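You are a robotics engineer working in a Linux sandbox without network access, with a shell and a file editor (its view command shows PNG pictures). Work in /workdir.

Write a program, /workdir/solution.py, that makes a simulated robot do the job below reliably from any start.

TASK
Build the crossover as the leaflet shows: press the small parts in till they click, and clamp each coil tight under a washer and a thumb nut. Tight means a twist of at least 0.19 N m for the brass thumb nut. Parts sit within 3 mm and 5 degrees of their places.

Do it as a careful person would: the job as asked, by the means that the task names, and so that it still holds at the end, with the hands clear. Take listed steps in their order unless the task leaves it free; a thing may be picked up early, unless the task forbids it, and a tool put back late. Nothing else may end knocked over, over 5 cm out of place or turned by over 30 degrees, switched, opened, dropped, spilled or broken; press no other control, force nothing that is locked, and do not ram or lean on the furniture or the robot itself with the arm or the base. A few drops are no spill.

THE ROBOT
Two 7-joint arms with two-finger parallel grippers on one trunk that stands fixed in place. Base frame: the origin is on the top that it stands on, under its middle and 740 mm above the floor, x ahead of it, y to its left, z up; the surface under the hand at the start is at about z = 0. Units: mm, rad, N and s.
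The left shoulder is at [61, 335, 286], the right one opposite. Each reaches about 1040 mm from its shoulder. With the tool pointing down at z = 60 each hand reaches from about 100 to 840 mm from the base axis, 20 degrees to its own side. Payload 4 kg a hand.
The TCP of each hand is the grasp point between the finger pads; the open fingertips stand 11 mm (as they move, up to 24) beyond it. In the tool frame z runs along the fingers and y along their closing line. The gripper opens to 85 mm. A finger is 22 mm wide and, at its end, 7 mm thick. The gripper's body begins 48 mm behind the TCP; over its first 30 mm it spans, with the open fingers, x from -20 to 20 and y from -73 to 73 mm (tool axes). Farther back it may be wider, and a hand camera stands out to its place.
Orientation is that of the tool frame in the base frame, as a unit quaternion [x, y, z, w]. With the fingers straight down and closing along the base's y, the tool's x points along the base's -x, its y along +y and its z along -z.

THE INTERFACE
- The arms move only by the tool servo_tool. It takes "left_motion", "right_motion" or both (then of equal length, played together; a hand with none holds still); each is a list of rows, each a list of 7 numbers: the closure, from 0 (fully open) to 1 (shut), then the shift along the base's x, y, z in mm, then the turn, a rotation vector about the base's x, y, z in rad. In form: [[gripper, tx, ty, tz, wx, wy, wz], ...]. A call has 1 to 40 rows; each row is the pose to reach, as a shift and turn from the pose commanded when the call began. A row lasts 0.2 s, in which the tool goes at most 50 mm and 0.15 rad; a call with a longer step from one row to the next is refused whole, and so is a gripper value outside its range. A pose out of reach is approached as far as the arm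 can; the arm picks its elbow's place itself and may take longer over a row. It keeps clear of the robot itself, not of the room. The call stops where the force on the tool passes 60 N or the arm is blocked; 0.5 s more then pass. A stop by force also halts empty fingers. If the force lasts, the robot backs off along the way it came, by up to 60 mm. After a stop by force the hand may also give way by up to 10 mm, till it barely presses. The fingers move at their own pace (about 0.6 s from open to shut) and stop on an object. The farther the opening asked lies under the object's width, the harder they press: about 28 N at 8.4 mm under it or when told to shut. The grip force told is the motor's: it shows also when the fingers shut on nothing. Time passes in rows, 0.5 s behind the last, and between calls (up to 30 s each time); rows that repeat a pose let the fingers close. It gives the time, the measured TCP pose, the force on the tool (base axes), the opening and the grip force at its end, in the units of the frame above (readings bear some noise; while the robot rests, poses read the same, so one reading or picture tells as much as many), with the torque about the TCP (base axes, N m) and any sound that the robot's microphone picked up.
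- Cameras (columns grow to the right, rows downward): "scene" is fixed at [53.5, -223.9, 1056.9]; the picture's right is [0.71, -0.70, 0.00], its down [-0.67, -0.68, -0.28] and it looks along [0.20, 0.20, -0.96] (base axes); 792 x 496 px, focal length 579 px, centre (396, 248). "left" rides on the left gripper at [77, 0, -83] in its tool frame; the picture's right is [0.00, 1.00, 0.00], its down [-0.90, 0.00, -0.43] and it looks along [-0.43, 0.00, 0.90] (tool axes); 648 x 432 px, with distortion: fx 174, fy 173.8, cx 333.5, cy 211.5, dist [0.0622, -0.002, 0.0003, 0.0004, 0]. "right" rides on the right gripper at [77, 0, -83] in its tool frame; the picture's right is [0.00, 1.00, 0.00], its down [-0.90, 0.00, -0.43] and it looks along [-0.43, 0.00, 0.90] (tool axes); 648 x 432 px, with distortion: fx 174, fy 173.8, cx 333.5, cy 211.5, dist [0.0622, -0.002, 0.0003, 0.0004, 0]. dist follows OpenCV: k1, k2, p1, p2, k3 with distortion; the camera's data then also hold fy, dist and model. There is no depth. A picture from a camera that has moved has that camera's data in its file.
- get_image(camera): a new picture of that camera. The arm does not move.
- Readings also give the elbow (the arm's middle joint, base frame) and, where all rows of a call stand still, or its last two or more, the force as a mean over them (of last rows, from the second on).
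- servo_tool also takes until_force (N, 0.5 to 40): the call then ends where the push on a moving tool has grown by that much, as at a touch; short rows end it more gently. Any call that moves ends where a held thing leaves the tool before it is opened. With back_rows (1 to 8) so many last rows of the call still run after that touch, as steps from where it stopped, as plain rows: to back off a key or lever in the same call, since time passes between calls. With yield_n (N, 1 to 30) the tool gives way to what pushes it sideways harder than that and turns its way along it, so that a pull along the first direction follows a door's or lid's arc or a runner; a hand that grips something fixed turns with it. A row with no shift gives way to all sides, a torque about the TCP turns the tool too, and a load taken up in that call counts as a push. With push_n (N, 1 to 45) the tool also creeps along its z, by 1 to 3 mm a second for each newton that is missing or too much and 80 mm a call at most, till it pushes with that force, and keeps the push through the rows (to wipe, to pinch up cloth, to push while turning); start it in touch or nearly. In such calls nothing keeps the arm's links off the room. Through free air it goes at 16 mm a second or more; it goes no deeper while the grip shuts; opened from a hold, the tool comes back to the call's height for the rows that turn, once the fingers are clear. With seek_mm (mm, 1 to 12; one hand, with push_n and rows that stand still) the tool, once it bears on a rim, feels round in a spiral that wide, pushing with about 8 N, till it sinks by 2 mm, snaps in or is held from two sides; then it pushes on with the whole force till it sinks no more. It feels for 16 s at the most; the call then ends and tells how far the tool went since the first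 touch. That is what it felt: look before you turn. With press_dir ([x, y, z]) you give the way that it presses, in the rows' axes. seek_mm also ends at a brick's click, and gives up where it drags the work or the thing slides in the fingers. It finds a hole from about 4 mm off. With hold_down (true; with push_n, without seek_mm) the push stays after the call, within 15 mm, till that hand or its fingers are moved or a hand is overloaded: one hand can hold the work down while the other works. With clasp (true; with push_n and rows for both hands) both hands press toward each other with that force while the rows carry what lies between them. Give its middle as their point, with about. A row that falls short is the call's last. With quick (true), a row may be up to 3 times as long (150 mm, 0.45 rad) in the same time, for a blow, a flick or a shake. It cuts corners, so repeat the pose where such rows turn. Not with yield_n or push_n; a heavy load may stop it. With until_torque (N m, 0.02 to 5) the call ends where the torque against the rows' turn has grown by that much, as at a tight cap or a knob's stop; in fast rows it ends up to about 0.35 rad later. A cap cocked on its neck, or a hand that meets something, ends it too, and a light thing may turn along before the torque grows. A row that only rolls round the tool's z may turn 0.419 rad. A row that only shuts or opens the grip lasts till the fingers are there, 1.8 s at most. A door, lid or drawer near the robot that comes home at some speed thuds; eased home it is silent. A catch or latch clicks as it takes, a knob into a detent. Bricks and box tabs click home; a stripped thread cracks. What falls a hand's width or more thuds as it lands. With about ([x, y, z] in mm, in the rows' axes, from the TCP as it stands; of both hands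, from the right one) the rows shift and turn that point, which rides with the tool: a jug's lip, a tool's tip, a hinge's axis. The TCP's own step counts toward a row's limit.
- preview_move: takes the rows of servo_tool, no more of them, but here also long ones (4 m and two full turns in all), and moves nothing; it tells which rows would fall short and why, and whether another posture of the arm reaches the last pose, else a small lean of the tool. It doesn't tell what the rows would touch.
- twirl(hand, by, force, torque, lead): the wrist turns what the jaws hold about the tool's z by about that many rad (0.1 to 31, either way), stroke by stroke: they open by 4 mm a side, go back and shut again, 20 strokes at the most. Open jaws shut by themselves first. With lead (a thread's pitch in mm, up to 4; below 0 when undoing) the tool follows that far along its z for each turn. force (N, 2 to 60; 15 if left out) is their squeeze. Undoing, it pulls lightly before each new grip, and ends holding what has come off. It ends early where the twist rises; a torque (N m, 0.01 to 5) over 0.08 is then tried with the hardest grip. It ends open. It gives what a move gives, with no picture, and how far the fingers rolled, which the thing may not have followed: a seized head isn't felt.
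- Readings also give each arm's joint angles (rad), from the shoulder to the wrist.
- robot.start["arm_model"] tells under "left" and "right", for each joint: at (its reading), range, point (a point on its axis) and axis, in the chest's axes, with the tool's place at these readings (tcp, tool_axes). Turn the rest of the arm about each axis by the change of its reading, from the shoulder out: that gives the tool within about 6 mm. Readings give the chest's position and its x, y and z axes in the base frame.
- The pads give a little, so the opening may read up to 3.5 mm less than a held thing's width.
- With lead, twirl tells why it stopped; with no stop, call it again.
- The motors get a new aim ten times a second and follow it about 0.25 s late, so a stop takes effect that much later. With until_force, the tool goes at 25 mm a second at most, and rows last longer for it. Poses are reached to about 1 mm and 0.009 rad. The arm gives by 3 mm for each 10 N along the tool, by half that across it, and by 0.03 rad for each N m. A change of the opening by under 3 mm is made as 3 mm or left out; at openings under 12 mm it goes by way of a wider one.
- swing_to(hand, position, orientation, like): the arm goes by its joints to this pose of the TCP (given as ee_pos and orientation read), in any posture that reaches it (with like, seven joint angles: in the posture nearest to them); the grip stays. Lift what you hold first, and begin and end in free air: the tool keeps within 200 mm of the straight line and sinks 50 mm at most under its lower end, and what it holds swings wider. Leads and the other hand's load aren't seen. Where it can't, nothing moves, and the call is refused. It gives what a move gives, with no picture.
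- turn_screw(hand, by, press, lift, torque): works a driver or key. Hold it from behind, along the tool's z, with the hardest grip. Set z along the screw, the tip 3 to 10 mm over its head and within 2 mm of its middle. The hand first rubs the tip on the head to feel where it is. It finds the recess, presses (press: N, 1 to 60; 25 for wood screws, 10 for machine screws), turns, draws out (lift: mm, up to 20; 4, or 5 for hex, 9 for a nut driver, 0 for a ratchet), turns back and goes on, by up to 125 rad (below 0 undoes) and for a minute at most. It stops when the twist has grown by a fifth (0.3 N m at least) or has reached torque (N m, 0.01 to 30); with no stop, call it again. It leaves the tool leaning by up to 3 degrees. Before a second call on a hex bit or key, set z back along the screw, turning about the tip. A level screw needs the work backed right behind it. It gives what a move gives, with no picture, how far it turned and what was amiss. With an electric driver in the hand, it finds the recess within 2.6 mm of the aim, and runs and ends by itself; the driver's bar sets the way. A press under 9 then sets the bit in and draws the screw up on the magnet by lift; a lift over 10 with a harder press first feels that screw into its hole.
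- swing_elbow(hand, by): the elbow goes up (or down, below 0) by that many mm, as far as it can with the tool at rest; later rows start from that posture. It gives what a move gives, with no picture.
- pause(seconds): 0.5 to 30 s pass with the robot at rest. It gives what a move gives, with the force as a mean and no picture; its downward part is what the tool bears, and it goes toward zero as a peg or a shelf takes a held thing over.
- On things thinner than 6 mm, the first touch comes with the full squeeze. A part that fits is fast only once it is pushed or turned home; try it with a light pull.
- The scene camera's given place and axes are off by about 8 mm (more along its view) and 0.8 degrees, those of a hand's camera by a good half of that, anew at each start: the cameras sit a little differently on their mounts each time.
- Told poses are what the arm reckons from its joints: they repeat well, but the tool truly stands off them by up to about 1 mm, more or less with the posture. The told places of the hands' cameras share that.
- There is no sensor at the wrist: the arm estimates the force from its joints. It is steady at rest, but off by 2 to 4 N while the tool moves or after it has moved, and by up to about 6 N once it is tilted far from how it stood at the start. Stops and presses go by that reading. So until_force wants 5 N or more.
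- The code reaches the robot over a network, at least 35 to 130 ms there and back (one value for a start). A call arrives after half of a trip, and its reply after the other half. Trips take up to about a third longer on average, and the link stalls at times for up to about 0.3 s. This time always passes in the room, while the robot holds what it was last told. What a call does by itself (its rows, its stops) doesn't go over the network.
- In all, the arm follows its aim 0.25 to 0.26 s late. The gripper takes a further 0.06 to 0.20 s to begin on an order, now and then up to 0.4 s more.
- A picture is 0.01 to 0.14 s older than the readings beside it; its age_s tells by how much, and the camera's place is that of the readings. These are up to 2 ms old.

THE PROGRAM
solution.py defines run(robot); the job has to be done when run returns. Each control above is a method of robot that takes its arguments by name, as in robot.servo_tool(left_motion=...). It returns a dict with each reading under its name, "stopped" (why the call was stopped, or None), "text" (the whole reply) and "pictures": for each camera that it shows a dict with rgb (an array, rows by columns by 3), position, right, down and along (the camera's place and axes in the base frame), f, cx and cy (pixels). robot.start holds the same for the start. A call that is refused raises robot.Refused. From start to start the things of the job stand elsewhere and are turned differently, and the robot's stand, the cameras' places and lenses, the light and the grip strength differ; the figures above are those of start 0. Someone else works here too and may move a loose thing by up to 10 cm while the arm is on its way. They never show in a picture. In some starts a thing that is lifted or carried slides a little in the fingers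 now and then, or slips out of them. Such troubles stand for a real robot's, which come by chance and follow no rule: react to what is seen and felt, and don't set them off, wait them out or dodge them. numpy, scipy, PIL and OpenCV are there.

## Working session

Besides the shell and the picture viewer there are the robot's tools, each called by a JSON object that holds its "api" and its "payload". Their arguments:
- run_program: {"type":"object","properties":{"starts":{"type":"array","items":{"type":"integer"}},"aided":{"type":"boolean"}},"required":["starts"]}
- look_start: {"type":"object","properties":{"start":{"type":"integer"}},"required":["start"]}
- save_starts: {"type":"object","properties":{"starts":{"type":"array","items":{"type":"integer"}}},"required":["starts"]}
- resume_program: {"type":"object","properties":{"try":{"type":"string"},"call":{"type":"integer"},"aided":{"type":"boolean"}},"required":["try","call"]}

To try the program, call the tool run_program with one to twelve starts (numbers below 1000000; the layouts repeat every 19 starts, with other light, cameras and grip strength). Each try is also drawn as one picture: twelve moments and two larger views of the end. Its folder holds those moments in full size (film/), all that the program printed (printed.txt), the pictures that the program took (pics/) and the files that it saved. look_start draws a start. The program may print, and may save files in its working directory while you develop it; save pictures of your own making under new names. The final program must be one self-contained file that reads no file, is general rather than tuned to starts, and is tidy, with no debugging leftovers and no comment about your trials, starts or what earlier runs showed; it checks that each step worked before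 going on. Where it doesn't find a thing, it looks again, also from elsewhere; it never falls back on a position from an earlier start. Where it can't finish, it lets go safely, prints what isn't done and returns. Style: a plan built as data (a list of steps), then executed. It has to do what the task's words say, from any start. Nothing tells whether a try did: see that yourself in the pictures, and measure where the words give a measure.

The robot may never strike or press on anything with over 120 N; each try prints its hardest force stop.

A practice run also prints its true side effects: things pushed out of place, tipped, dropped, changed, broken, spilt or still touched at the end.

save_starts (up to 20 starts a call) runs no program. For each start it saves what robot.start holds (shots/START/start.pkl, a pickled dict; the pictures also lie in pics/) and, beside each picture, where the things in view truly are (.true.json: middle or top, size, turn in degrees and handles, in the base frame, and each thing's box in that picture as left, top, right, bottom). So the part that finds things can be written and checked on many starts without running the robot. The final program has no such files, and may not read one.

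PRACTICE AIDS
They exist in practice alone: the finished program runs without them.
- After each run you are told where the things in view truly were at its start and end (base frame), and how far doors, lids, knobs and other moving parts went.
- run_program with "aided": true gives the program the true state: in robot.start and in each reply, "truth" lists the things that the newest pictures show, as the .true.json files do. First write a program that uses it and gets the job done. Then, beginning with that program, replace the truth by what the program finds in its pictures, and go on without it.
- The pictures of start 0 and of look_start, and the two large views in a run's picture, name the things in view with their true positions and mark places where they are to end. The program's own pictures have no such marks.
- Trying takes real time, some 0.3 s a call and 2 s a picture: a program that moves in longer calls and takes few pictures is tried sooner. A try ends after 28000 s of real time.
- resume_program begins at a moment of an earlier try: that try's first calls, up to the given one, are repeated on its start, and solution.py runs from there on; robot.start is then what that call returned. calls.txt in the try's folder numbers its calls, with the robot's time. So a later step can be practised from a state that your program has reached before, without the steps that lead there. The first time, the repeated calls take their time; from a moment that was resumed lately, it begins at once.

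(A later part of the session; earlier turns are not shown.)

{"api": "run_program", "payload": {"starts": [112,113,114,115,116,117,118,119,120,121,122,123]}}

```text
start 112: the program ran to its end; ended at 1231 s after 472 calls; force stops 0; side effects: none; picture: runs/041_start112/film.png
truly, at the start (base frame, mm): large copper coil middle [473.0, 301.0, 13.0], turned -67.0 degrees; nylon clamp washer middle [320.0, 453.0, 4.0], turned 99.0 degrees; small copper coil middle [423.0, 392.0, 10.0], turned -94.0 degrees; nylon clamp washer middle [277.0, 240.0, 4.0], turned -30.0 degrees; brass thumb nut middle [266.0, 409.0, 8.0], turned -14.0 degrees; brass thumb nut middle [157.0, 147.0, 8.0], turned 79.0 degrees; red capacitor middle [200.0, -281.0, 13.0], turned 57.0 degrees; yellow capacitor middle [225.0, 74.0, 10.0], turned -78.0 degrees; blue capacitor middle [320.0, -130.0, 20.0], turned -129.0 degrees; cartridge fuse middle [167.0, -151.0, 6.0], turned 63.0 degrees; ceramic resistor middle [411.0, -100.0, 7.0], turned -9.0 degrees; ceramic resistor middle [383.0, -316.0, 7.0], turned 148.0 degrees; terminal plug middle [546.0, -273.0, 8.0], turned -82.0 degrees; terminal plug middle [169.0, -73.0, 8.0], turned -49.0 degrees; leaflet middle [578.0, 4.0, 133.0], turned -86.0 degrees; crossover board middle [340.0, 70.0, 27.0], turned -90.0 degrees
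truly, at the end (base frame, mm): large copper coil middle [377.0, 150.0, 25.0], turned -90.0 degrees; nylon clamp washer middle [384.0, -12.0, 36.0], turned 8.0 degrees; small copper coil middle [384.0, -12.0, 22.0], turned -117.0 degrees; nylon clamp washer middle [378.0, 151.0, 42.0], turned 82.0 degrees; brass thumb nut middle [384.0, -12.0, 47.0], turned 19.0 degrees; brass thumb nut middle [378.0, 150.0, 53.0], turned 133.0 degrees; red capacitor middle [398.0, 69.0, 29.0], turned 90.0 degrees; yellow capacitor middle [352.0, 70.0, 26.0], turned -90.0 degrees; blue capacitor middle [311.0, 71.0, 24.0], turned -90.0 degrees; cartridge fuse middle [282.0, -13.0, 22.0], turned 90.0 degrees; ceramic resistor middle [319.0, 150.0, 24.0], turned -90.0 degrees; ceramic resistor middle [328.0, -12.0, 24.0], turned 90.0 degrees; terminal plug middle [276.0, 150.0, 26.0], turned -90.0 degrees; terminal plug middle [273.0, 70.0, 26.0], turned -90.0 degrees; deflector board middle [290.0, -494.0, 50.0], turned 0.0 degrees; beech brace post middle [410.0, -494.0, 50.0], turned 90.0 degrees
The crossover is built.
real 1384 s; sim 1230.8

start 113: the program ran to its end; ended at 1194 s after 495 calls; force stops 0; side effects: none; picture: runs/041_start113/film.png
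truly, at the start (base frame, mm): large copper coil middle [534.0, 337.0, 13.0], turned -177.0 degrees; nylon clamp washer middle [369.0, 240.0, 4.0], turned -98.0 degrees; small copper coil middle [287.0, 200.0, 10.0], turned 139.0 degrees; nylon clamp washer middle [432.0, 310.0, 4.0], turned -120.0 degrees; brass thumb nut middle [203.0, -35.0, 8.0], turned -79.0 degrees; brass thumb nut middle [402.0, 191.0, 8.0], turned -34.0 degrees; red capacitor middle [444.0, -262.0, 25.0], turned -154.0 degrees; yellow capacitor middle [367.0, -363.0, 10.0], turned 171.0 degrees; blue capacitor middle [563.0, -326.0, 8.0], turned -158.0 degrees; cartridge fuse middle [219.0, -79.0, 6.0], turned -3.0 degrees; ceramic resistor middle [110.0, -155.0, 7.0], turned 23.0 degrees; ceramic resistor middle [199.0, -175.0, 7.0], turned 106.0 degrees; terminal plug middle [569.0, -383.0, 8.0], turned -173.0 degrees; terminal plug middle [558.0, -240.0, 8.0], turned 139.0 degrees; leaflet middle [617.0, 14.0, 133.0], turned -85.0 degrees; crossover board middle [390.0, 20.0, 27.0], turned -90.0 degrees
truly, at the end (base frame, mm): large copper coil middle [428.0, 100.0, 25.0], turned 161.0 degrees; nylon clamp washer middle [427.0, 100.0, 42.0], turned -97.0 degrees; small copper coil middle [433.0, -62.0, 22.0], turned 120.0 degrees; nylon clamp washer middle [433.0, -63.0, 36.0], turned -120.0 degrees; brass thumb nut middle [434.0, -62.0, 47.0], turned -38.0 degrees; brass thumb nut middle [428.0, 100.0, 53.0], turned -58.0 degrees; red capacitor middle [448.0, 21.0, 29.0], turned -90.0 degrees; yellow capacitor middle [402.0, 20.0, 26.0], turned 90.0 degrees; blue capacitor middle [361.0, 21.0, 24.0], turned -90.0 degrees; cartridge fuse middle [332.0, -61.0, 22.0], turned 90.0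 degrees; ceramic resistor middle [378.0, -62.0, 24.0], turned -90.0 degrees; ceramic resistor middle [369.0, 100.0, 24.0], turned -90.0 degrees; terminal plug middle [326.0, 100.0, 26.0], turned -90.0 degrees; terminal plug middle [323.0, 20.0, 26.0], turned -90.0 degrees; deflector board middle [340.0, -544.0, 50.0], turned 0.0 degrees; long divider middle [390.0, -508.0, 50.0], turned 0.0 degrees
3.3 uF: the blue capacitor slipped out of the fingers
3.3 uF: the blue capacitor slipped out of the fingers
The crossover is built.
real 1352 s; sim 1193.5

start 114: the program ran to its end; ended at 1275 s after 498 calls; force stops 0; side effects: none; picture: runs/041_start114/film.png
truly, at the start (base frame, mm): large copper coil middle [207.0, 44.0, 13.0], turned 41.0 degrees; nylon clamp washer middle [429.0, 192.0, 4.0], turned -27.0 degrees; small copper coil middle [531.0, 335.0, 10.0], turned 8.0 degrees; nylon clamp washer middle [197.0, 178.0, 4.0], turned -165.0 degrees; brass thumb nut middle [485.0, 184.0, 8.0], turned 79.0 degrees; brass thumb nut middle [311.0, 302.0, 8.0], turned 37.0 degrees; red capacitor middle [482.0, -258.0, 25.0], turned -42.0 degrees; yellow capacitor middle [265.0, -360.0, 10.0], turned -149.0 degrees; blue capacitor middle [543.0, -306.0, 8.0], turned -144.0 degrees; cartridge fuse middle [226.0, -199.0, 6.0], turned -132.0 degrees; ceramic resistor middle [410.0, -376.0, 7.0], turned -151.0 degrees; ceramic resistor middle [131.0, -104.0, 7.0], turned -11.0 degrees; terminal plug middle [241.0, -134.0, 8.0], turned -97.0 degrees; terminal plug middle [416.0, -154.0, 8.0], turned 99.0 degrees; leaflet middle [640.0, 27.0, 133.0], turned -89.0 degrees; spine board middle [390.0, -436.0, 50.0], turned 0.0 degrees
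truly, at the end (base frame, mm): large copper coil middle [427.0, 100.0, 25.0], turned -150.0 degrees; nylon clamp washer middle [427.0, 100.0, 42.0], turned -27.0 degrees; small copper coil middle [434.0, -62.0, 22.0], turned 8.0 degrees; nylon clamp washer middle [433.0, -62.0, 36.0], turned -98.0 degrees; brass thumb nut middle [428.0, 100.0, 53.0], turned -36.0 degrees; brass thumb nut middle [434.0, -62.0, 47.0], turned 77.0 degrees; red capacitor middle [448.0, 21.0, 29.0], turned 90.0 degrees; yellow capacitor middle [402.0, 20.0, 26.0], turned -90.0 degrees; blue capacitor middle [361.0, 21.0, 24.0], turned -90.0 degrees; cartridge fuse middle [332.0, -62.0, 22.0], turned 90.0 degrees; ceramic resistor middle [369.0, 101.0, 24.0], turned -90.0 degrees; ceramic resistor middle [378.0, -62.0, 25.0], turned -90.0 degrees; terminal plug middle [326.0, 101.0, 26.0], turned 90.0 degrees; terminal plug middle [323.0, 20.0, 26.0], turned -90.0 degrees; deflector board middle [340.0, -544.0, 50.0], turned 0.0 degrees; long divider middle [390.0, -508.0, 50.0], turned 0.0 degrees
left stud: the large coil slipped out of the fingers
The crossover is built.
real 1475 s; sim 1275.4

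start 115: the program ran to its end; ended at 1238 s after 483 calls; force stops 0; side effects: none; picture: runs/041_start115/film.png
truly, at the start (base frame, mm): large copper coil middle [573.0, 322.0, 13.0], turned 1.0 degrees; nylon clamp washer middle [283.0, 225.0, 4.0], turned -77.0 degrees; small copper coil middle [181.0, 238.0, 10.0], turned 122.0 degrees; nylon clamp washer middle [245.0, 38.0, 4.0], turned -25.0 degrees; brass thumb nut middle [395.0, 264.0, 8.0], turned -106.0 degrees; brass thumb nut middle [319.0, 292.0, 8.0], turned 85.0 degrees; red capacitor middle [306.0, -364.0, 13.0], turned -52.0 degrees; yellow capacitor middle [396.0, -314.0, 22.0], turned -177.0 degrees; blue capacitor middle [210.0, -73.0, 8.0], turned 83.0 degrees; cartridge fuse middle [169.0, 91.0, 6.0], turned 129.0 degrees; ceramic resistor middle [369.0, -387.0, 7.0], turned -100.0 degrees; ceramic resistor middle [172.0, -183.0, 7.0], turned -140.0 degrees; terminal plug middle [172.0, -283.0, 8.0], turned -18.0 degrees; terminal plug middle [250.0, -107.0, 8.0], turned 179.0 degrees; leaflet middle [633.0, 0.0, 133.0], turned -90.0 degrees; crossover board middle [390.0, 20.0, 27.0], turned -90.0 degrees
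truly, at the end (base frame, mm): large copper coil middle [427.0, 100.0, 25.0], turned -179.0 degrees; nylon clamp washer middle [428.0, 100.0, 42.0], turned -55.0 degrees; small copper coil middle [434.0, -62.0, 22.0], turned -171.0 degrees; nylon clamp washer middle [433.0, -62.0, 36.0], turned -116.0 degrees; brass thumb nut middle [428.0, 100.0, 53.0], turned -140.0 degrees; brass thumb nut middle [434.0, -62.0, 47.0], turned -81.0 degrees; red capacitor middle [448.0, 19.0, 29.0], turned 90.0 degrees; yellow capacitor middle [402.0, 20.0, 26.0], turned -90.0 degrees; blue capacitor middle [361.0, 21.0, 24.0], turned 90.0 degrees; cartridge fuse middle [332.0, -62.0, 22.0], turned -90.0 degrees; ceramic resistor middle [378.0, -62.0, 24.0], turned -90.0 degrees; ceramic resistor middle [369.0, 100.0, 24.0], turned -90.0 degrees; terminal plug middle [323.0, 20.0, 26.0], turned 90.0 degrees; deflector board middle [340.0, -544.0, 50.0], turned 0.0 degrees; long divider middle [390.0, -508.0, 50.0], turned 0.0 degrees; beech brace post middle [460.0, -544.0, 50.0], turned 90.0 degrees
The crossover is built.
real 1300 s; sim 1238.0

start 116: the program ran to its end; ended at 2698 s after 1216 calls; force stops 0; side effects: none; picture: runs/041_start116/film.png
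truly, at the start (base frame, mm): large copper coil middle [429.0, 313.0, 13.0], turned -39.0 degrees; nylon clamp washer middle [200.0, 248.0, 4.0], turned 100.0 degrees; small copper coil middle [563.0, 438.0, 10.0], turned -21.0 degrees; nylon clamp washer middle [266.0, 404.0, 4.0], turned -149.0 degrees; brass thumb nut middle [319.0, 371.0, 8.0], turned 130.0 degrees; brass thumb nut middle [204.0, 316.0, 8.0], turned 74.0 degrees; red capacitor middle [395.0, -23.0, 13.0], turned 1.0 degrees; yellow capacitor middle [217.0, -163.0, 10.0], turned 170.0 degrees; blue capacitor middle [262.0, 158.0, 8.0], turned 18.0 degrees; cartridge fuse middle [201.0, -42.0, 6.0], turned 19.0 degrees; ceramic resistor middle [574.0, -242.0, 7.0], turned -167.0 degrees; ceramic resistor middle [262.0, -288.0, 7.0], turned 128.0 degrees; terminal plug middle [334.0, -273.0, 8.0], turned -109.0 degrees; terminal plug middle [612.0, -104.0, 8.0], turned 47.0 degrees; leaflet middle [627.0, 155.0, 133.0], turned -91.0 degrees; crossover board middle [390.0, 120.0, 27.0], turned -90.0 degrees
truly, at the end (base frame, mm): large copper coil middle [429.0, 199.0, 25.0], turned -62.0 degrees; nylon clamp washer middle [200.0, 248.0, 4.0], turned 100.0 degrees; nylon clamp washer middle [266.0, 404.0, 4.0], turned -149.0 degrees; brass thumb nut middle [319.0, 371.0, 8.0], turned 130.0 degrees; brass thumb nut middle [204.0, 316.0, 8.0], turned 74.0 degrees; red capacitor middle [448.0, 120.0, 29.0], turned -90.0 degrees; yellow capacitor middle [402.0, 120.0, 26.0], turned 90.0 degrees; blue capacitor middle [361.0, 120.0, 24.0], turned 90.0 degrees; cartridge fuse middle [332.0, 39.0, 22.0], turned 90.0 degrees; ceramic resistor middle [369.0, 201.0, 24.0], turned 90.0 degrees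; ceramic resistor middle [378.0, 38.0, 24.0], turned -90.0 degrees; terminal plug middle [327.0, 200.0, 26.0], turned -90.0 degrees; terminal plug middle [323.0, 120.0, 26.0], turned -90.0 degrees; mortised side panel middle [390.0, -670.0, 8.0], turned -90.0 degrees; deflector board middle [340.0, -444.0, 50.0], turned 0.0 degrees; long divider middle [390.0, -408.0, 50.0], turned 0.0 degrees
OUT: the terminal plug slipped out of the fingers
right stud: the small coil slipped out of the fingers
right stud: no small coil is to be seen
right stud: no small coil is to be seen
right stud: no small coil is to be seen
right stud: no small coil is to be seen
right stud: no small coil is to be seen
Stopped: the small coil could not be fitted
Not done: small coil at right stud
Not done: washer at left stud
Not done: washer at right stud
Not done: thumb nut at left stud
Not done: thumb nut at right stud
real 2079 s; sim 2698.3

start 117: the program ran to its end; ended at 1408 s after 533 calls; force stops 0; side effects: none; picture: runs/041_start117/film.png
truly, at the start (base frame, mm): large copper coil middle [499.0, 393.0, 13.0], turned -94.0 degrees; nylon clamp washer middle [461.0, 17.0, 4.0], turned 84.0 degrees; small copper coil middle [321.0, 242.0, 10.0], turned -39.0 degrees; nylon clamp washer middle [317.0, 403.0, 4.0], turned -49.0 degrees; brass thumb nut middle [149.0, 258.0, 8.0], turned 72.0 degrees; brass thumb nut middle [403.0, 336.0, 8.0], turned -141.0 degrees; red capacitor middle [431.0, -85.0, 13.0], turned -177.0 degrees; yellow capacitor middle [217.0, 79.0, 10.0], turned 40.0 degrees; blue capacitor middle [287.0, -176.0, 20.0], turned 117.0 degrees; cartridge fuse middle [458.0, 181.0, 6.0], turned 124.0 degrees; ceramic resistor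 middle [391.0, -306.0, 7.0], turned -10.0 degrees; ceramic resistor middle [164.0, -35.0, 7.0], turned -21.0 degrees; terminal plug middle [128.0, -250.0, 8.0], turned -109.0 degrees; terminal plug middle [566.0, -181.0, 8.0], turned 120.0 degrees; crossover board middle [340.0, 70.0, 27.0], turned -90.0 degrees; leaflet middle [589.0, 70.0, 133.0], turned -90.0 degrees
truly, at the end (base frame, mm): large copper coil middle [379.0, 150.0, 25.0], turned -117.0 degrees; nylon clamp washer middle [378.0, 150.0, 42.0], turned 174.0 degrees; small copper coil middle [384.0, -12.0, 22.0], turned -61.0 degrees; nylon clamp washer middle [384.0, -12.0, 36.0], turned -49.0 degrees; brass thumb nut middle [384.0, -12.0, 47.0], turned 136.0 degrees; brass thumb nut middle [378.0, 150.0, 53.0], turned -169.0 degrees; red capacitor middle [398.0, 69.0, 29.0], turned 90.0 degrees; yellow capacitor middle [352.0, 70.0, 26.0], turned 90.0 degrees; blue capacitor middle [311.0, 69.0, 24.0], turned 90.0 degrees; cartridge fuse middle [282.0, -13.0, 22.0], turned 90.0 degrees; ceramic resistor middle [328.0, -12.0, 25.0], turned -90.0 degrees; ceramic resistor middle [319.0, 150.0, 24.0], turned -90.0 degrees; terminal plug middle [273.0, 70.0, 26.0], turned -90.0 degrees; terminal plug middle [276.0, 150.0, 26.0], turned 90.0 degrees; deflector board middle [290.0, -494.0, 50.0], turned 0.0 degrees; beech brace post middle [410.0, -494.0, 50.0], turned 90.0 degrees
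IN: the terminal plug slipped out of the fingers
The crossover is built.
real 1590 s; sim 1407.9

start 118: the program ran to its end; ended at 1280 s after 529 calls; force stops 0; side effects: none; picture: runs/041_start118/film.png
truly, at the start (base frame, mm): large copper coil middle [333.0, 247.0, 13.0], turned 89.0 degrees; nylon clamp washer middle [432.0, 355.0, 4.0], turned -145.0 degrees; small copper coil middle [321.0, 337.0, 10.0], turned -169.0 degrees; nylon clamp washer middle [471.0, 306.0, 4.0], turned -2.0 degrees; brass thumb nut middle [267.0, -25.0, 8.0], turned 23.0 degrees; brass thumb nut middle [408.0, 199.0, 8.0], turned -81.0 degrees; red capacitor middle [543.0, -326.0, 13.0], turned 84.0 degrees; yellow capacitor middle [206.0, -135.0, 10.0], turned -76.0 degrees; blue capacitor middle [573.0, -282.0, 8.0], turned 170.0 degrees; cartridge fuse middle [186.0, -264.0, 6.0], turned -7.0 degrees; ceramic resistor middle [478.0, -145.0, 7.0], turned -99.0 degrees; ceramic resistor middle [523.0, -243.0, 7.0], turned -97.0 degrees; terminal plug middle [389.0, -139.0, 8.0], turned 149.0 degrees; terminal plug middle [561.0, -394.0, 8.0], turned 122.0 degrees; leaflet middle [639.0, 29.0, 133.0], turned -89.0 degrees; crossover board middle [390.0, 20.0, 27.0], turned -90.0 degrees
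truly, at the end (base frame, mm): large copper coil middle [428.0, 100.0, 25.0], turned 22.0 degrees; nylon clamp washer middle [433.0, -62.0, 36.0], turned -146.0 degrees; small copper coil middle [434.0, -62.0, 22.0], turned 169.0 degrees; nylon clamp washer middle [428.0, 99.0, 42.0], turned -2.0 degrees; brass thumb nut middle [434.0, -62.0, 47.0], turned 178.0 degrees; brass thumb nut middle [428.0, 100.0, 53.0], turned -107.0 degrees; red capacitor middle [448.0, 21.0, 29.0], turned 90.0 degrees; yellow capacitor middle [402.0, 20.0, 26.0], turned -90.0 degrees; blue capacitor middle [361.0, 21.0, 24.0], turned -90.0 degrees; cartridge fuse middle [332.0, -62.0, 22.0], turned -90.0 degrees; ceramic resistor middle [378.0, -62.0, 24.0], turned 90.0 degrees; terminal plug middle [323.0, 21.0, 26.0], turned -90.0 degrees; deflector board middle [340.0, -544.0, 50.0], turned 0.0 degrees; long divider middle [390.0, -508.0, 50.0], turned 0.0 degrees; beech brace post middle [460.0, -544.0, 50.0], turned 90.0 degrees; end board middle [390.0, -472.0, 50.0], turned 0.0 degrees
R2: the resistor doesn't click in
The crossover is built.
real 1444 s; sim 1280.5

start 119: the program ran to its end; ended at 1177 s after 457 calls; force stops 0; side effects: none; picture: runs/041_start119/film.png
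truly, at the start (base frame, mm): large copper coil middle [239.0, 112.0, 13.0], turned -73.0 degrees; nylon clamp washer middle [232.0, 201.0, 4.0], turned 65.0 degrees; small copper coil middle [151.0, 332.0, 10.0], turned -115.0 degrees; nylon clamp washer middle [605.0, 296.0, 4.0], turned 127.0 degrees; brass thumb nut middle [259.0, 292.0, 8.0], turned 76.0 degrees; brass thumb nut middle [233.0, 346.0, 8.0], turned -163.0 degrees; red capacitor middle [258.0, 3.0, 13.0], turned -120.0 degrees; yellow capacitor middle [445.0, -274.0, 22.0], turned 83.0 degrees; blue capacitor middle [537.0, -302.0, 8.0], turned -156.0 degrees; cartridge fuse middle [355.0, -318.0, 18.0], turned -2.0 degrees; ceramic resistor middle [147.0, -219.0, 7.0], turned 135.0 degrees; ceramic resistor middle [221.0, -254.0, 7.0], turned 110.0 degrees; terminal plug middle [303.0, -373.0, 8.0], turned -42.0 degrees; terminal plug middle [246.0, -121.0, 8.0], turned -89.0 degrees; leaflet middle [617.0, 40.0, 133.0], turned -89.0 degrees; crossover board middle [390.0, 20.0, 27.0], turned -90.0 degrees
truly, at the end (base frame, mm): large copper coil middle [428.0, 100.0, 25.0], turned -141.0 degrees; nylon clamp washer middle [428.0, 100.0, 42.0], turned 88.0 degrees; small copper coil middle [434.0, -62.0, 22.0], turned -48.0 degrees; nylon clamp washer middle [434.0, -62.0, 36.0], turned 15.0 degrees; brass thumb nut middle [428.0, 100.0, 53.0], turned 140.0 degrees; brass thumb nut middle [434.0, -62.0, 47.0], turned -12.0 degrees; red capacitor middle [448.0, 21.0, 29.0], turned -90.0 degrees; yellow capacitor middle [402.0, 20.0, 26.0], turned 90.0 degrees; blue capacitor middle [361.0, 21.0, 24.0], turned -90.0 degrees; cartridge fuse middle [332.0, -61.0, 22.0], turned 90.0 degrees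; ceramic resistor middle [378.0, -62.0, 24.0], turned 90.0 degrees; ceramic resistor middle [369.0, 100.0, 24.0], turned -90.0 degrees; terminal plug middle [323.0, 21.0, 26.0], turned -90.0 degrees; terminal plug middle [326.0, 101.0, 26.0], turned 90.0 degrees; deflector board middle [340.0, -544.0, 50.0], turned 0.0 degrees; long divider middle [390.0, -508.0, 50.0], turned 0.0 degrees
The crossover is built.
real 1286 s; sim 1176.5

start 120: the program ran to its end; ended at 1220 s after 490 calls; force stops 0; side effects: none; picture: runs/041_start120/film.png
truly, at the start (base frame, mm): large copper coil middle [403.0, 394.0, 13.0], turned 5.0 degrees; nylon clamp washer middle [419.0, 318.0, 4.0], turned -166.0 degrees; small copper coil middle [296.0, 310.0, 10.0], turned -159.0 degrees; nylon clamp washer middle [246.0, -20.0, 4.0], turned 83.0 degrees; brass thumb nut middle [299.0, 189.0, 8.0], turned 138.0 degrees; red capacitor middle [470.0, -370.0, 13.0], turned 65.0 degrees; yellow capacitor middle [462.0, -273.0, 22.0], turned 139.0 degrees; blue capacitor middle [248.0, -72.0, 8.0], turned -62.0 degrees; cartridge fuse middle [338.0, -249.0, 18.0], turned -165.0 degrees; ceramic resistor middle [211.0, -336.0, 7.0], turned 92.0 degrees; ceramic resistor middle [246.0, -150.0, 7.0], turned 93.0 degrees; terminal plug middle [181.0, -180.0, 8.0], turned 4.0 degrees; terminal plug middle [296.0, -345.0, 8.0], turned -53.0 degrees; spine board middle [390.0, -436.0, 50.0], turned 0.0 degrees; end board middle [390.0, -472.0, 50.0], turned 0.0 degrees; leaflet middle [617.0, 39.0, 133.0], turned -87.0 degrees
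truly, at the end (base frame, mm): large copper coil middle [428.0, 100.0, 25.0], turned 163.0 degrees; nylon clamp washer middle [434.0, -63.0, 36.0], turned 103.0 degrees; small copper coil middle [434.0, -62.0, 22.0], turned -91.0 degrees; nylon clamp washer middle [428.0, 99.0, 42.0], turned 105.0 degrees; brass thumb nut middle [434.0, -62.0, 47.0], turned -175.0 degrees; brass thumb nut middle [428.0, 100.0, 53.0], turned 131.0 degrees; red capacitor middle [448.0, 20.0, 29.0], turned 90.0 degrees; yellow capacitor middle [402.0, 20.0, 26.0], turned 90.0 degrees; blue capacitor middle [361.0, 20.0, 24.0], turned -90.0 degrees; cartridge fuse middle [332.0, -62.0, 22.0], turned -90.0 degrees; ceramic resistor middle [378.0, -62.0, 25.0], turned -90.0 degrees; ceramic resistor middle [369.0, 100.0, 24.0], turned -90.0 degrees; terminal plug middle [326.0, 100.0, 26.0], turned -90.0 degrees; terminal plug middle [323.0, 20.0, 26.0], turned 90.0 degrees; deflector board middle [340.0, -544.0, 50.0], turned 0.0 degrees; long divider middle [390.0, -508.0, 50.0], turned 0.0 degrees
The crossover is built.
real 1321 s; sim 1220.4

start 121: the program ran to its end; ended at 1199 s after 473 calls; force stops 0; side effects: none; picture: runs/041_start121/film.png
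truly, at the start (base frame, mm): large copper coil middle [252.0, 63.0, 13.0], turned -59.0 degrees; nylon clamp washer middle [305.0, 384.0, 4.0], turned -145.0 degrees; small copper coil middle [309.0, 201.0, 10.0], turned 149.0 degrees; nylon clamp washer middle [177.0, 325.0, 4.0], turned 163.0 degrees; brass thumb nut middle [474.0, 316.0, 8.0], turned -99.0 degrees; brass thumb nut middle [449.0, 215.0, 8.0], turned 137.0 degrees; red capacitor middle [430.0, -355.0, 13.0], turned 150.0 degrees; yellow capacitor middle [479.0, -285.0, 22.0], turned -94.0 degrees; blue capacitor middle [447.0, -224.0, 20.0], turned 179.0 degrees; cartridge fuse middle [374.0, -144.0, 6.0], turned -117.0 degrees; ceramic resistor middle [173.0, -313.0, 7.0], turned 20.0 degrees; ceramic resistor middle [76.0, -130.0, 7.0], turned 88.0 degrees; terminal plug middle [574.0, -372.0, 8.0], turned 48.0 degrees; terminal plug middle [604.0, -231.0, 8.0], turned 131.0 degrees; leaflet middle [635.0, 32.0, 133.0], turned -92.0 degrees; spine board middle [390.0, -436.0, 50.0], turned 0.0 degrees
truly, at the end (base frame, mm): large copper coil middle [428.0, 100.0, 25.0], turned -81.0 degrees; nylon clamp washer middle [434.0, -62.0, 36.0], turned -170.0 degrees; small copper coil middle [434.0, -62.0, 22.0], turned 127.0 degrees; nylon clamp washer middle [428.0, 100.0, 42.0], turned -176.0 degrees; brass thumb nut middle [434.0, -62.0, 47.0], turned 26.0 degrees; brass thumb nut middle [428.0, 100.0, 53.0], turned 36.0 degrees; red capacitor middle [448.0, 19.0, 29.0], turned 90.0 degrees; yellow capacitor middle [402.0, 20.0, 26.0], turned 89.0 degrees; blue capacitor middle [361.0, 21.0, 24.0], turned -90.0 degrees; cartridge fuse middle [332.0, -61.0, 22.0], turned -90.0 degrees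; ceramic resistor middle [378.0, -62.0, 24.0], turned -90.0 degrees; terminal plug middle [323.0, 20.0, 26.0], turned -90.0 degrees; terminal plug middle [326.0, 100.0, 26.0], turned -90.0 degrees; deflector board middle [340.0, -544.0, 50.0], turned 0.0 degrees; long divider middle [390.0, -508.0, 50.0], turned 0.0 degrees; beech brace post middle [460.0, -544.0, 50.0], turned 90.0 degrees
The crossover is built.
real 1279 s; sim 1198.7

start 122: the program ran to its end; ended at 1411 s after 542 calls; force stops 0; side effects: none; picture: runs/041_start122/film.png
truly, at the start (base frame, mm): large copper coil middle [94.0, 65.0, 13.0], turned -164.0 degrees; nylon clamp washer middle [223.0, 174.0, 4.0], turned -174.0 degrees; small copper coil middle [249.0, 340.0, 10.0], turned -86.0 degrees; nylon clamp washer middle [195.0, 39.0, 4.0], turned 41.0 degrees; brass thumb nut middle [319.0, 405.0, 8.0], turned 159.0 degrees; brass thumb nut middle [166.0, 196.0, 8.0], turned -149.0 degrees; red capacitor middle [408.0, -388.0, 13.0], turned -2.0 degrees; yellow capacitor middle [209.0, -354.0, 10.0], turned 88.0 degrees; blue capacitor middle [496.0, -309.0, 8.0], turned -114.0 degrees; cartridge fuse middle [233.0, 17.0, 6.0], turned 51.0 degrees; ceramic resistor middle [179.0, -148.0, 7.0], turned -99.0 degrees; ceramic resistor middle [477.0, -169.0, 7.0], turned 149.0 degrees; terminal plug middle [117.0, -4.0, 8.0], turned -143.0 degrees; terminal plug middle [255.0, -363.0, 8.0], turned -105.0 degrees; leaflet middle [568.0, 95.0, 133.0], turned -99.0 degrees; crossover board middle [340.0, 20.0, 27.0], turned -90.0 degrees
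truly, at the end (base frame, mm): large copper coil middle [378.0, 100.0, 25.0], turned 144.0 degrees; nylon clamp washer middle [377.0, 100.0, 42.0], turned -129.0 degrees; small copper coil middle [383.0, -62.0, 22.0], turned -19.0 degrees; nylon clamp washer middle [383.0, -62.0, 36.0], turned -49.0 degrees; brass thumb nut middle [384.0, -62.0, 47.0], turned 44.0 degrees; brass thumb nut middle [378.0, 100.0, 53.0], turned -85.0 degrees; red capacitor middle [398.0, 20.0, 29.0], turned 90.0 degrees; yellow capacitor middle [352.0, 20.0, 26.0], turned 90.0 degrees; blue capacitor middle [311.0, 21.0, 24.0], turned 90.0 degrees; cartridge fuse middle [282.0, -62.0, 22.0], turned 90.0 degrees; ceramic resistor middle [319.0, 101.0, 24.0], turned -90.0 degrees; ceramic resistor middle [328.0, -61.0, 24.0], turned 90.0 degrees; terminal plug middle [276.0, 100.0, 26.0], turned -90.0 degrees; terminal plug middle [273.0, 20.0, 26.0], turned -90.0 degrees; deflector board middle [290.0, -544.0, 50.0], turned 0.0 degrees; long divider middle [340.0, -508.0, 50.0], turned 0.0 degrees
The crossover is built.
real 1468 s; sim 1410.8

start 123: the program ran to its end; ended at 1185 s after 603 calls; force stops 0; side effects: none; picture: runs/041_start123/film.png
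truly, at the start (base frame, mm): large copper coil middle [316.0, 241.0, 13.0], turned 82.0 degrees; nylon clamp washer middle [192.0, 218.0, 4.0], turned 82.0 degrees; small copper coil middle [221.0, 363.0, 10.0], turned 2.0 degrees; nylon clamp washer middle [439.0, 311.0, 4.0], turned -7.0 degrees; brass thumb nut middle [471.0, 419.0, 8.0], turned -116.0 degrees; brass thumb nut middle [189.0, 60.0, 8.0], turned 25.0 degrees; red capacitor middle [257.0, -92.0, 13.0], turned 90.0 degrees; yellow capacitor middle [197.0, -56.0, 10.0], turned -92.0 degrees; blue capacitor middle [346.0, -182.0, 20.0], turned 95.0 degrees; cartridge fuse middle [469.0, -74.0, 6.0], turned 99.0 degrees; ceramic resistor middle [321.0, -311.0, 7.0], turned -66.0 degrees; ceramic resistor middle [521.0, -237.0, 7.0], turned 126.0 degrees; terminal plug middle [380.0, -321.0, 8.0], turned -60.0 degrees; terminal plug middle [603.0, -277.0, 8.0], turned 126.0 degrees; leaflet middle [594.0, 46.0, 133.0], turned -90.0 degrees; crossover board middle [340.0, 70.0, 27.0], turned -90.0 degrees
truly, at the end (base frame, mm): large copper coil middle [378.0, 150.0, 25.0], turned 14.0 degrees; nylon clamp washer middle [385.0, -11.0, 36.0], turned 173.0 degrees; small copper coil middle [384.0, -11.0, 22.0], turned 92.0 degrees; nylon clamp washer middle [378.0, 150.0, 42.0], turned -76.0 degrees; brass thumb nut middle [471.0, 419.0, 8.0], turned -116.0 degrees; brass thumb nut middle [345.0, 176.0, 20.0], turned -61.0 degrees; red capacitor middle [398.0, 71.0, 29.0], turned 90.0 degrees; yellow capacitor middle [352.0, 70.0, 26.0], turned -90.0 degrees; blue capacitor middle [311.0, 71.0, 24.0], turned -90.0 degrees; cartridge fuse middle [282.0, -12.0, 22.0], turned -90.0 degrees; ceramic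 resistor middle [328.0, -12.0, 25.0], turned -90.0 degrees; ceramic resistor middle [319.0, 150.0, 24.0], turned -90.0 degrees; terminal plug middle [276.0, 150.0, 26.0], turned -90.0 degrees; terminal plug middle [273.0, 70.0, 26.0], turned -90.0 degrees; deflector board middle [290.0, -494.0, 50.0], turned 0.0 degrees; beech brace post middle [410.0, -494.0, 50.0], turned 90.0 degrees
3.3 uF: the blue capacitor slipped out of the fingers
OUT: the terminal plug slipped out of the fingers
left stud: the thumb nut slipped out of the fingers
left stud: the thumb nut has come off its stud
left stud: the fingers met something on the way down to the thumb nut
left stud: the fingers met something on the way down to the thumb nut
left stud: the fingers didn't get the thumb nut squarely
left stud: the fingers didn't get the thumb nut squarely
Stopped: the thumb nut could not be fitted
Not done: thumb nut at left stud
Not done: thumb nut at right stud
real 1149 s; sim 1184.8
```

```bash
cd /workdir; grep -n -e '^--' -e TROUBLE -e pick\  runs/041_start116/trace.txt | cut -c1-200 | tail -22; cat tr.py
```

```text
304:301 587.1 [2.4] l set_opening<drive<pick (1, array([0.52, 0.  , 0.  , 0.  , 0.  , 0.  , 0.  ]))  -> [ 219.5  -138.3   105.     -1.58   -0.1     0.  ] j7 -2.8 w 41.6 F [0.4, -0.3, -0.3] Tz 0.02   
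306:303 591.3 [0.5] l go<drive<pick (2, array([  0.52,   0.  ,   0.  , -33.43,   0.  ,   0.  ,   0.  ]))  -> [220.1  -11.4   59.3   -1.6   -1.04  -0.  ] j7 -2.8 w 41.6 F [3.5, 2.9, -0.5] Tz 0.52   
309:306 594.6 [1.1] l feel_to<pick (7, array([  0.52,   0.  ,   0.  , -28.  ,   0.  ,   0.  ,   0.  ])) {'until_force': 10} -> [220.3  -11.4   23.    -1.6   -1.04  -0.  ] j7 -2.8 w 41.6 F [3.7, 2.0, 0
310:307 595.8 [1.0] l set_opening<grips<pick (1, array([1., 0., 0., 0., 0., 0., 0.]))  -> [220.3  -11.4   23.    -1.6   -1.04  -0.  ] j7 -2.8 w 26.8 F [3.8, 2.0, 0.5] Tz 0.54   
322:-- 8 large coil t=615 view 49 call 317
324:   pick left at [429. 313.  13.] yaw/tilt [-3.15  0.  ] w 54 gap 7.0 rank 5.0 rest None
325:319 618.0 [1.0] l set_opening<drive<pick (1, array([0.2, 0. , 0. , 0. , 0. , 0. , 0. ]))  -> [338.5  119.8  104.6    3.14   0.54   0.  ] j7 -0.3 w 68.1 F [4.0, 1.9, 0.2] Tz 0.06   
327:321 621.5 [0.5] l go<drive<pick (2, array([  0.2 ,   0.  ,   0.  , -23.48,   0.  ,   0.  ,   0.  ]))  -> [428.   313.3   64.4   -3.14   0.01  -0.  ] j7 -0.0 w 68.1 F [0.5, -0.9, -1.2] Tz 0.12   
330:324 625.0 [0.9] l feel_to<pick (7, array([  0.2,   0. ,   0. , -28. ,   0. ,   0. ,   0. ])) {'until_force': 10} -> [428.9  313.2   28.5   -3.14   0.    -0.  ] j7 -0.0 w 68.1 F [0.2, 0.1, -0.8] Tz
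331:325 626.6 [1.1] l set_opening<grips<pick (1, array([1., 0., 0., 0., 0., 0., 0.]))  -> [428.9  313.1   28.6    3.14   0.     0.  ] j7 -0.0 w 53.3 F [1.2, -0.1, 0.1] Tz -0.01   
341:-- 9 small coil t=637 view 51 call 333
343:   pick left at [563. 437.  10.] yaw/tilt [-3.15  0.  ] w 42 gap 5.3 rank 5.0 rest None
344:335 640.3 [0.8] l set_opening<drive<pick (1, array([0.34, 0.  , 0.  , 0.  , 0.  , 0.  , 0.  ]))  -> [428.   199.   105.     2.75   0.     0.  ] j7 0.0 w 55.6 F [0.2, -1.0, -0.9] Tz 0.07   
347:338 646.6 [0.6] l go<drive<pick (2, array([  0.34,   0.  ,   0.  , -27.44,   0.  ,   0.  ,   0.  ]))  -> [562.3  437.1   63.8    3.13  -0.     0.  ] j7 0.2 w 55.6 F [0.0, -0.4, 0.0] Tz 0.01   
350:341 650.1 [1.3] l feel_to<pick (7, array([  0.34,   0.  ,   0.  , -28.  ,   0.  ,   0.  ,   0.  ])) {'until_force': 10} -> [562.9  437.4   28.1    3.13  -0.     0.  ] j7 0.2 w 55.6 F [1.0, -0.1, 0
351:342 651.7 [1.2] l set_opening<grips<pick (1, array([1., 0., 0., 0., 0., 0., 0.]))  -> [562.8  437.3   27.9    3.14  -0.     0.  ] j7 0.2 w 41.1 F [0.7, -0.8, 0.2] Tz 0.04   
355:TROUBLE the small coil slipped out of the fingers
481:TROUBLE no small coil is to be seen
623:TROUBLE no small coil is to be seen
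752:TROUBLE no small coil is to be seen
889:TROUBLE no small coil is to be seen
1019:TROUBLE no small coil is to be seen
import sys,re
"""tr.py RUN [from to] [-a]: the trace without the travelling"""
a=[x for x in sys.argv[1:] if x!='-a']; lo,hi=(int(a[1]),int(a[2])) if len(a)>1 else (0,9999); n=0
for l in open(f'runs/{a[0]}/trace.txt'):
    m=re.match(r'(\d+) ',l)
    if m: n=int(m[1])
    if not lo<=n<=hi: continue
    if m and '-a' not in sys.argv and re.search(r'<drive|<survey|find_bench',l) and 'REFUSED' not in l and not re.search(r'Tz \S+ \w',l): continue
    l=re.sub(r'\(\d+, array\(.*?\)\)|None|<try_step|<do\b|<run|\[\d+\.\d\] |\'until_force\': |Tz \S+','',l); l=re.sub(r' +',' ',l); l=re.sub(r'stopped in row (\d+) \(\w+ hand\): the force on the tool changed.*?(snap|click|thud|$)',r'TOUCH \2',l)
    print(l.rstrip()[:210])
```

View /workdir/runs/041_start116/film.png

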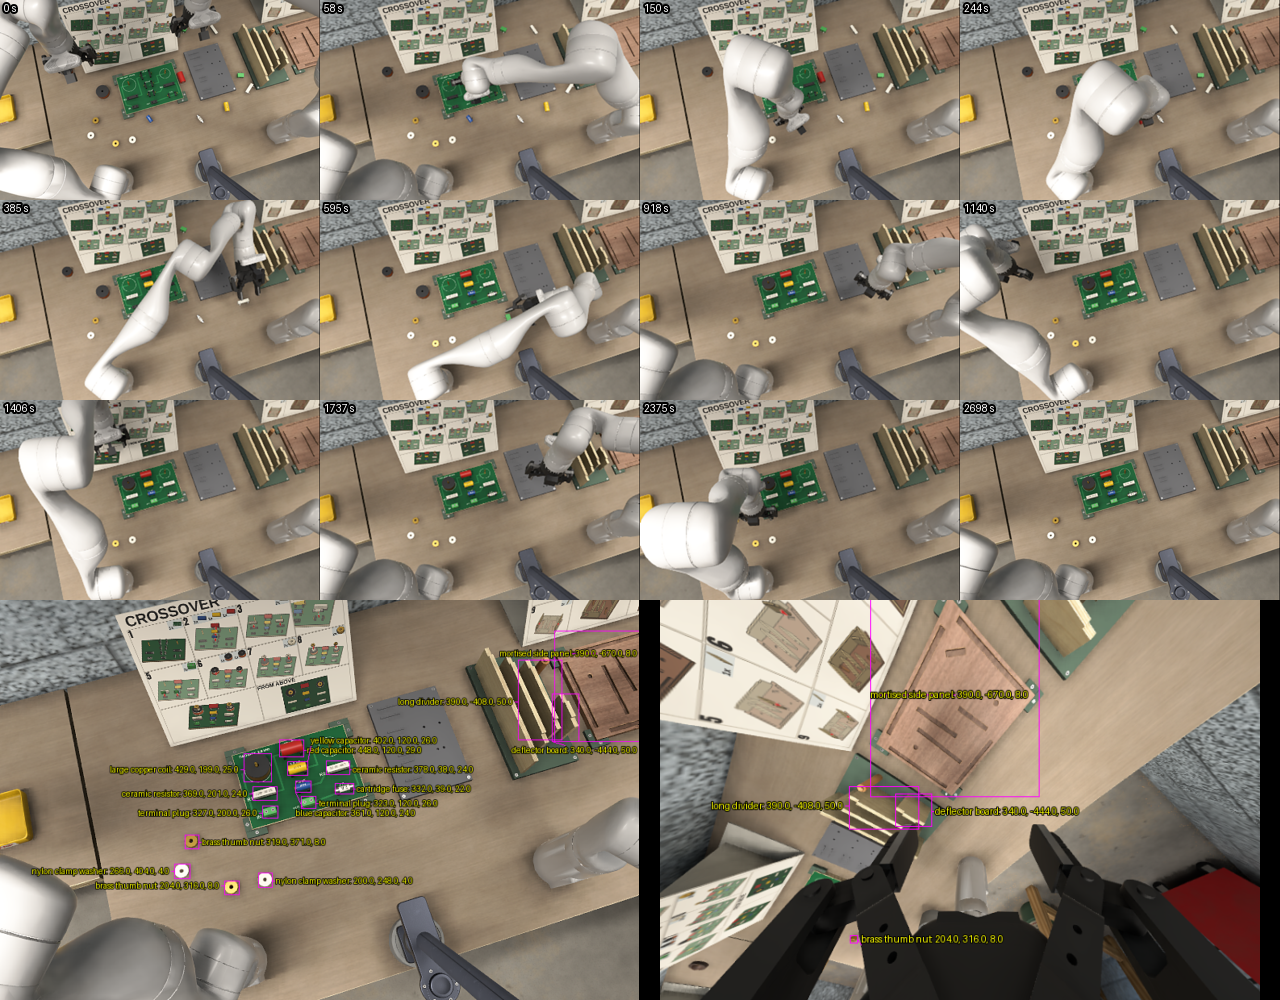

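```bash
cd /workdir && python3 tr.py 041_start116 341 375 -a; ls runs/041_start116/pics | sed -n 100,130p; cat runs/041_start116/printed.txt | head; cat mont.py | head -30
```

```text
341 650.1 l feel_to<pick {10} -> [562.9 437.4 28.1 3.13 -0. 0. ] j7 0.2 w 55.6 F [1.0, -0.1, 0.2]
342 651.7 l set_opening<grips<pick -> [562.8 437.3 27.9 3.14 -0. 0. ] j7 0.2 w 41.1 F [0.7, -0.8, 0.2]
343 652.8 l rise<pick<make_move -> [562.3 436.9 63.9 3.14 -0. 0. ] j7 0.2 w 41.1 F [0.3, -1.1, -1.8]
344 653.8 l go<drive<carry<over_seat -> [562.2 436.9 100.2 3.14 -0. 0. ] j7 0.2 w 41.1 F [0.9, -1.2, -1.5]
345 655.6 l swing<drive<carry<over_seat -> [441.1 411.3 166.6 3.13 -0.01 0. ] j7 0.2 w 0.0 F [0.8, -0.4, 0.0] stopped (left hand): the held thing left the tool; the commanded pose is now the measured one {'stop
TROUBLE the small coil slipped out of the fingers
346 657.5 l swing<drive<travel<look_over<look_round -> [372.8 411.7 104.9 3.13 -0.1 0. ] j7 0.3 w 0.0 F [-0.1, -1.3, -1.3]
347 658.9 l set_opening<look_over<look_round<searches -> [372.8 411.8 104.8 3.13 -0.1 0. ] j7 0.3 w 85.3 F [-0.2, -1.3, -1.4]
349 660.2 l swing<drive<travel<look_over<look_round -> [443. 411.2 104.4 3.13 -0.1 0. ] j7 0.3 w 85.3 F [-0.1, -0.4, 0.9]
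351 661.9 l swing<drive<travel<look_over<look_round -> [372.7 481.9 104.7 3.13 -0.1 0. ] j7 0.6 w 85.3 F [-0.1, -1.2, 0.3]
353 667.0 l swing<drive<travel<look_over<look_round -> [322.8 362.2 104.6 -2.35 -0.1 0.01] j7 -0.9 w 85.3 F [0.9, -0.7, -0.3]
355 668.5 l swing<drive<travel<look_over<look_round -> [393.7 291.7 104.7 -2.35 -0.1 0. ] j7 -1.1 w 85.3 F [-0.1, -0.7, 0.7]
 UPDATE 5 2.1s 201MB [] {'small coil': 1}
 LEADS small coil [[-444.0, -89.0, 28.0]] 3s
357 678.0 l swing<drive<travel<look_over<look_round -> [254.5 515.3 104.6 -2.35 -0.1 0. ] j7 -0.0 w 85.3 F [1.7, -0.5, -0.4]
359 679.5 l swing<drive<travel<look_over<look_round -> [324.2 515.3 104.6 -2.35 -0.1 0. ] j7 -0.2 w 85.3 F [0.7, 0.0, -0.4]
361 681.5 l swing<drive<travel<look_over<look_round -> [253.3 585.3 104.3 -2.35 -0.1 0. ] j7 0.2 w 85.3 F [0.8, -0.4, -0.6]
363 686.0 l swing<drive<travel<look_over<look_round -> [163.4 564.4 104.3 3.13 -0.1 0. ] j7 1.5 w 85.3 F [-1.0, -0.7, -0.7]
365 688.0 l swing<drive<travel<look_over<look_round -> [255. 542.8 104.6 2.33 -0.1 0. ] j7 1.9 w 85.3 F [-0.5, -1.1, 0.3]
 INSPECT small coil 5 0.27 [-461. -99. 21.] [-1. -0. 0.] 1s
367 692.5 l swing<drive<travel<look_over<survey -> [339.7 359.5 104.4 2.33 -0.07 0. ] j7 1.1 w 85.3 F [-1.9, -0.5, -0.9]
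368 695.6 l swing<drive<travel<look_over<survey -> [282.6 169.4 104.8 2.33 -0.1 -0. ] j7 0.2 w 85.3 F [-0.8, -1.1, -0.5]
370 700.5 l swing<drive<travel<look_over<survey -> [332.6 277.2 104.7 1.53 -0.1 -0. ] j7 1.7 w 85.3 F [0.9, -1.0, 0.0]
372 702.1 l swing<drive<travel<look_over<survey -> [442.6 277.3 104.4 1.53 -0.1 0. ] j7 1.7 w 85.3 F [0.8, -0.4, -1.4]
374 703.6 l swing<drive<travel<look_over<survey -> [442.6 187.1 104.8 1.53 -0.1 -0. ] j7 1.4 w 85.3 F [-0.1, -0.3, 0.1]
 UPDATE 4 2.2s 201MB [] {'small coil': 1}
 LEADS small coil [] 3s
1059_right.png
1061_right.json
1061_right.png
1063_right.json
1063_right.png
1066_right.json
1066_right.png
1071_left.json
1071_left.png
1074_left.json
1074_left.png
1076_left.json
1076_left.png
1078_left.json
1078_left.png
1081_left.json
1081_left.png
1085_right.json
1085_right.png
1087_right.json
1087_right.png
1089_right.json
1089_right.png
1091_right.json
1091_right.png
1093_right.json
1093_right.png
1096_right.json
1096_right.png
1098_right.json
1098_right.png
OUT: the terminal plug slipped out of the fingers
right stud: the small coil slipped out of the fingers
right stud: no small coil is to be seen
right stud: no small coil is to be seen
right stud: no small coil is to be seen
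right stud: no small coil is to be seen
right stud: no small coil is to be seen
Stopped: the small coil could not be fitted
Not done: small coil at right stud
Not done: washer at left stud
import cv2,numpy as np,sys,glob
# usage: mont.py out cols crop(x0,y0,x1,y1|-) scale files...
out,cols,crop,sc=sys.argv[1],int(sys.argv[2]),sys.argv[3],float(sys.argv[4])
ims=[]
for f in sys.argv[5:]:
    im=cv2.imread(f)
    if 'scene' not in f and 'film' not in f: im=cv2.rotate(im,cv2.ROTATE_180)
    if crop!='-':
        x0,y0,x1,y1=map(int,crop.split(','));im=im[y0:y1,x0:x1]
    im=cv2.resize(im,None,fx=sc,fy=sc,interpolation=cv2.INTER_CUBIC if sc>=1 else cv2.INTER_AREA)
    cv2.putText(im,f.split('/')[-1][:-4],(3,14),0,0.45,(0,255,255),1)
    ims.append(im)
H=max(i.shape[0] for i in ims);W=max(i.shape[1] for i in ims)
ims=[cv2.copyMakeBorder(i,0,H-i.shape[0],0,W-i.shape[1],0) for i in ims]
while len(ims)%cols: ims.append(np.zeros_like(ims[0]))
cv2.imwrite(out,np.vstack([np.hstack(ims[i:i+cols]) for i in range(0,len(ims),cols)]))
```

```bash
cd /workdir && grep -n -E '^(345|346|347|349) ' runs/041_start116/trace.txt | cut -c1-700; P=runs/041_start116/pics; python3 mont.py v/m.png 3 - 0.8 $P/348_left.png $P/350_left.png $P/352_left.png $P/354_left.png $P/358_left.png $P/362_left.png; grep -E 'LEADS|INSPECT' runs/041_start116/trace.txt | sed -n 1,45p | cut -c1-200
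```

```text
354:345 655.6 [1.3] l swing<drive<carry<over_seat None  -> [441.1  411.3  166.6    3.13  -0.01   0.  ] j7 0.2 w 0.0 F [0.8, -0.4, 0.0] Tz 0.17 stopped (left hand): the held thing left the tool; the commanded pose is now the measured one  {'stopped (left hand)': 'the held thing left the tool; the commanded pose is now the measured one'}
356:346 657.5 [1.4] l swing<drive<travel<look_over<look_round None  -> [372.8  411.7  104.9    3.13  -0.1    0.  ] j7 0.3 w 0.0 F [-0.1, -1.3, -1.3] Tz 0.01   
357:347 658.9 [0.7] l set_opening<look_over<look_round<searches (1, array([0., 0., 0., 0., 0., 0., 0.]))  -> [372.8  411.8  104.8    3.13  -0.1    0.  ] j7 0.3 w 85.3 F [-0.2, -1.3, -1.4] Tz 0.01   
358:349 660.2 [0.8] l swing<drive<travel<look_over<look_round None  -> [443.   411.2  104.4    3.13  -0.1    0.  ] j7 0.3 w 85.3 F [-0.1, -0.4, 0.9] Tz 0.02   
    LEADS terminal plug [[117.0, -169.0, 7.0]] 1s
    INSPECT terminal plug 5 1.37  [ 117. -169.    7.] [0. 1. 0.] None 2s
    LEADS small coil [[-444.0, -89.0, 28.0]] 3s
    INSPECT small coil 5 0.27  [-461.  -99.   21.] [-1. -0.  0.] None 1s
    LEADS small coil [] 3s
    LEADS small coil [] 4s
    LEADS small coil [[-487.0, -97.0, 9.0], [71.0, -376.0, 32.0]] 3s
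    INSPECT small coil 5 0.22 awk [-487. -101.   13.] [-1.  0.  0.] None 1s
    INSPECT small coil 2 0.00  [  89. -367.   21.] [-1.  0.  0.] None 1s
    LEADS small coil [] 4s
    LEADS small coil [] 2s
    LEADS small coil [[229.0, -105.0, 18.0], [343.0, -84.0, 18.0], [242.0, -24.0, 29.0]] 3s
    INSPECT small coil 5 0.38 awk [ 213. -103.   20.] [-1.  0. -0.] None 2s
    INSPECT small coil 5 0.33 awk [ 329. -101.   24.] [-1.   0.  -0.2] None 1s
    INSPECT small coil 5 0.17  [239. -43.  33.] [-1.  0. -0.] None 1s
    LEADS small coil [[-293.0, 346.0, 31.0]] 3s
    INSPECT small coil 5 0.00 awk [-292.  355.   17.] [ 0.9 -0.  -0.5] None 2s
    LEADS small coil [] 3s
    LEADS small coil [[188.0, 83.0, 31.0]] 5s
    INSPECT small coil 5 0.40  [199.  83.  33.] [-1. -0. -0.] None 1s
    LEADS small coil [] 4s
    LEADS small coil [[62.0, -364.0, 45.0], [-485.0, -96.0, 13.0]] 3s
    INSPECT small coil 2 0.00 awk [  79. -360.   41.] [ 1.   0.  -0.1] None 1s
    INSPECT small coil 5 0.20 awk [-486. -100.   11.] [-1. -0.  0.] None 1s
    LEADS small coil [[264.0, 331.0, 44.0], [322.0, 328.0, 48.0]] 3s
    INSPECT small coil 1 0.29 awk [277. 340.  58.] [0.9 0.  0.4] None 0s
    INSPECT small coil 1 -0.03  [308. 324.  21.] [-1. -0. -0.] None 0s
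    LEADS small coil [] 2s
    LEADS small coil [[245.0, -112.0, 32.0], [343.0, -83.0, 18.0]] 3s
    INSPECT small coil 5 0.34 awk [ 231. -103.   20.] [-1.  0. -0.] None 1s
    INSPECT small coil 5 0.34  [339. -88.  33.] [-1. -0. -0.] None 1s
    LEADS small coil [[194.0, -113.0, 31.0]] 3s
    INSPECT small coil 5 0.41 awk [ 211. -103.   16.] [-1.  0.  0.] None 2s
    LEADS small coil [] 3s
    LEADS small coil [] 5s
    LEADS small coil [] 4s
    LEADS small coil [[61.0, -363.0, 46.0], [-471.0, -90.0, 30.0]] 3s
    INSPECT small coil 2 0.00 awk [  83. -362.   58.] [-1.   0.   0.1] None 1s
    INSPECT small coil 5 0.31  [-486. -100.   21.] [-1. -0. -0.] None 1s
    LEADS small coil [[258.0, 326.0, 51.0]] 4s
    INSPECT small coil 1 -0.01  [269. 309.  21.] [ 1.  0. -0.] None 0s
    LEADS small coil [] 3s
    LEADS small coil [[247.0, -112.0, 35.0], [239.0, -25.0, 25.0]] 3s
    INSPECT small coil 5 0.32  [ 228. -103.   33.] [-1.  0.  0.] None 1s
    INSPECT small coil 5 0.15  [234. -12.  33.] [ 1. -0.  0.] None 2s[ WARN:0@0.009] global loadsave.cpp:275 findDecoder imread_('runs/041_start116/pics/348_left.png'): can't open/read file: check file path/integrity
Traceback (most recent call last):
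  File "/workdir/mont.py", line 10, in <module>
    im=cv2.resize(im,None,fx=sc,fy=sc,interpolation=cv2.INTER_CUBIC if sc>=1 else cv2.INTER_AREA)
cv2.error: OpenCV(4.12.0) /io/opencv/modules/imgproc/src/resize.cpp:4208: error: (-215:Assertion failed) !ssize.empty() in function 'resize'
```

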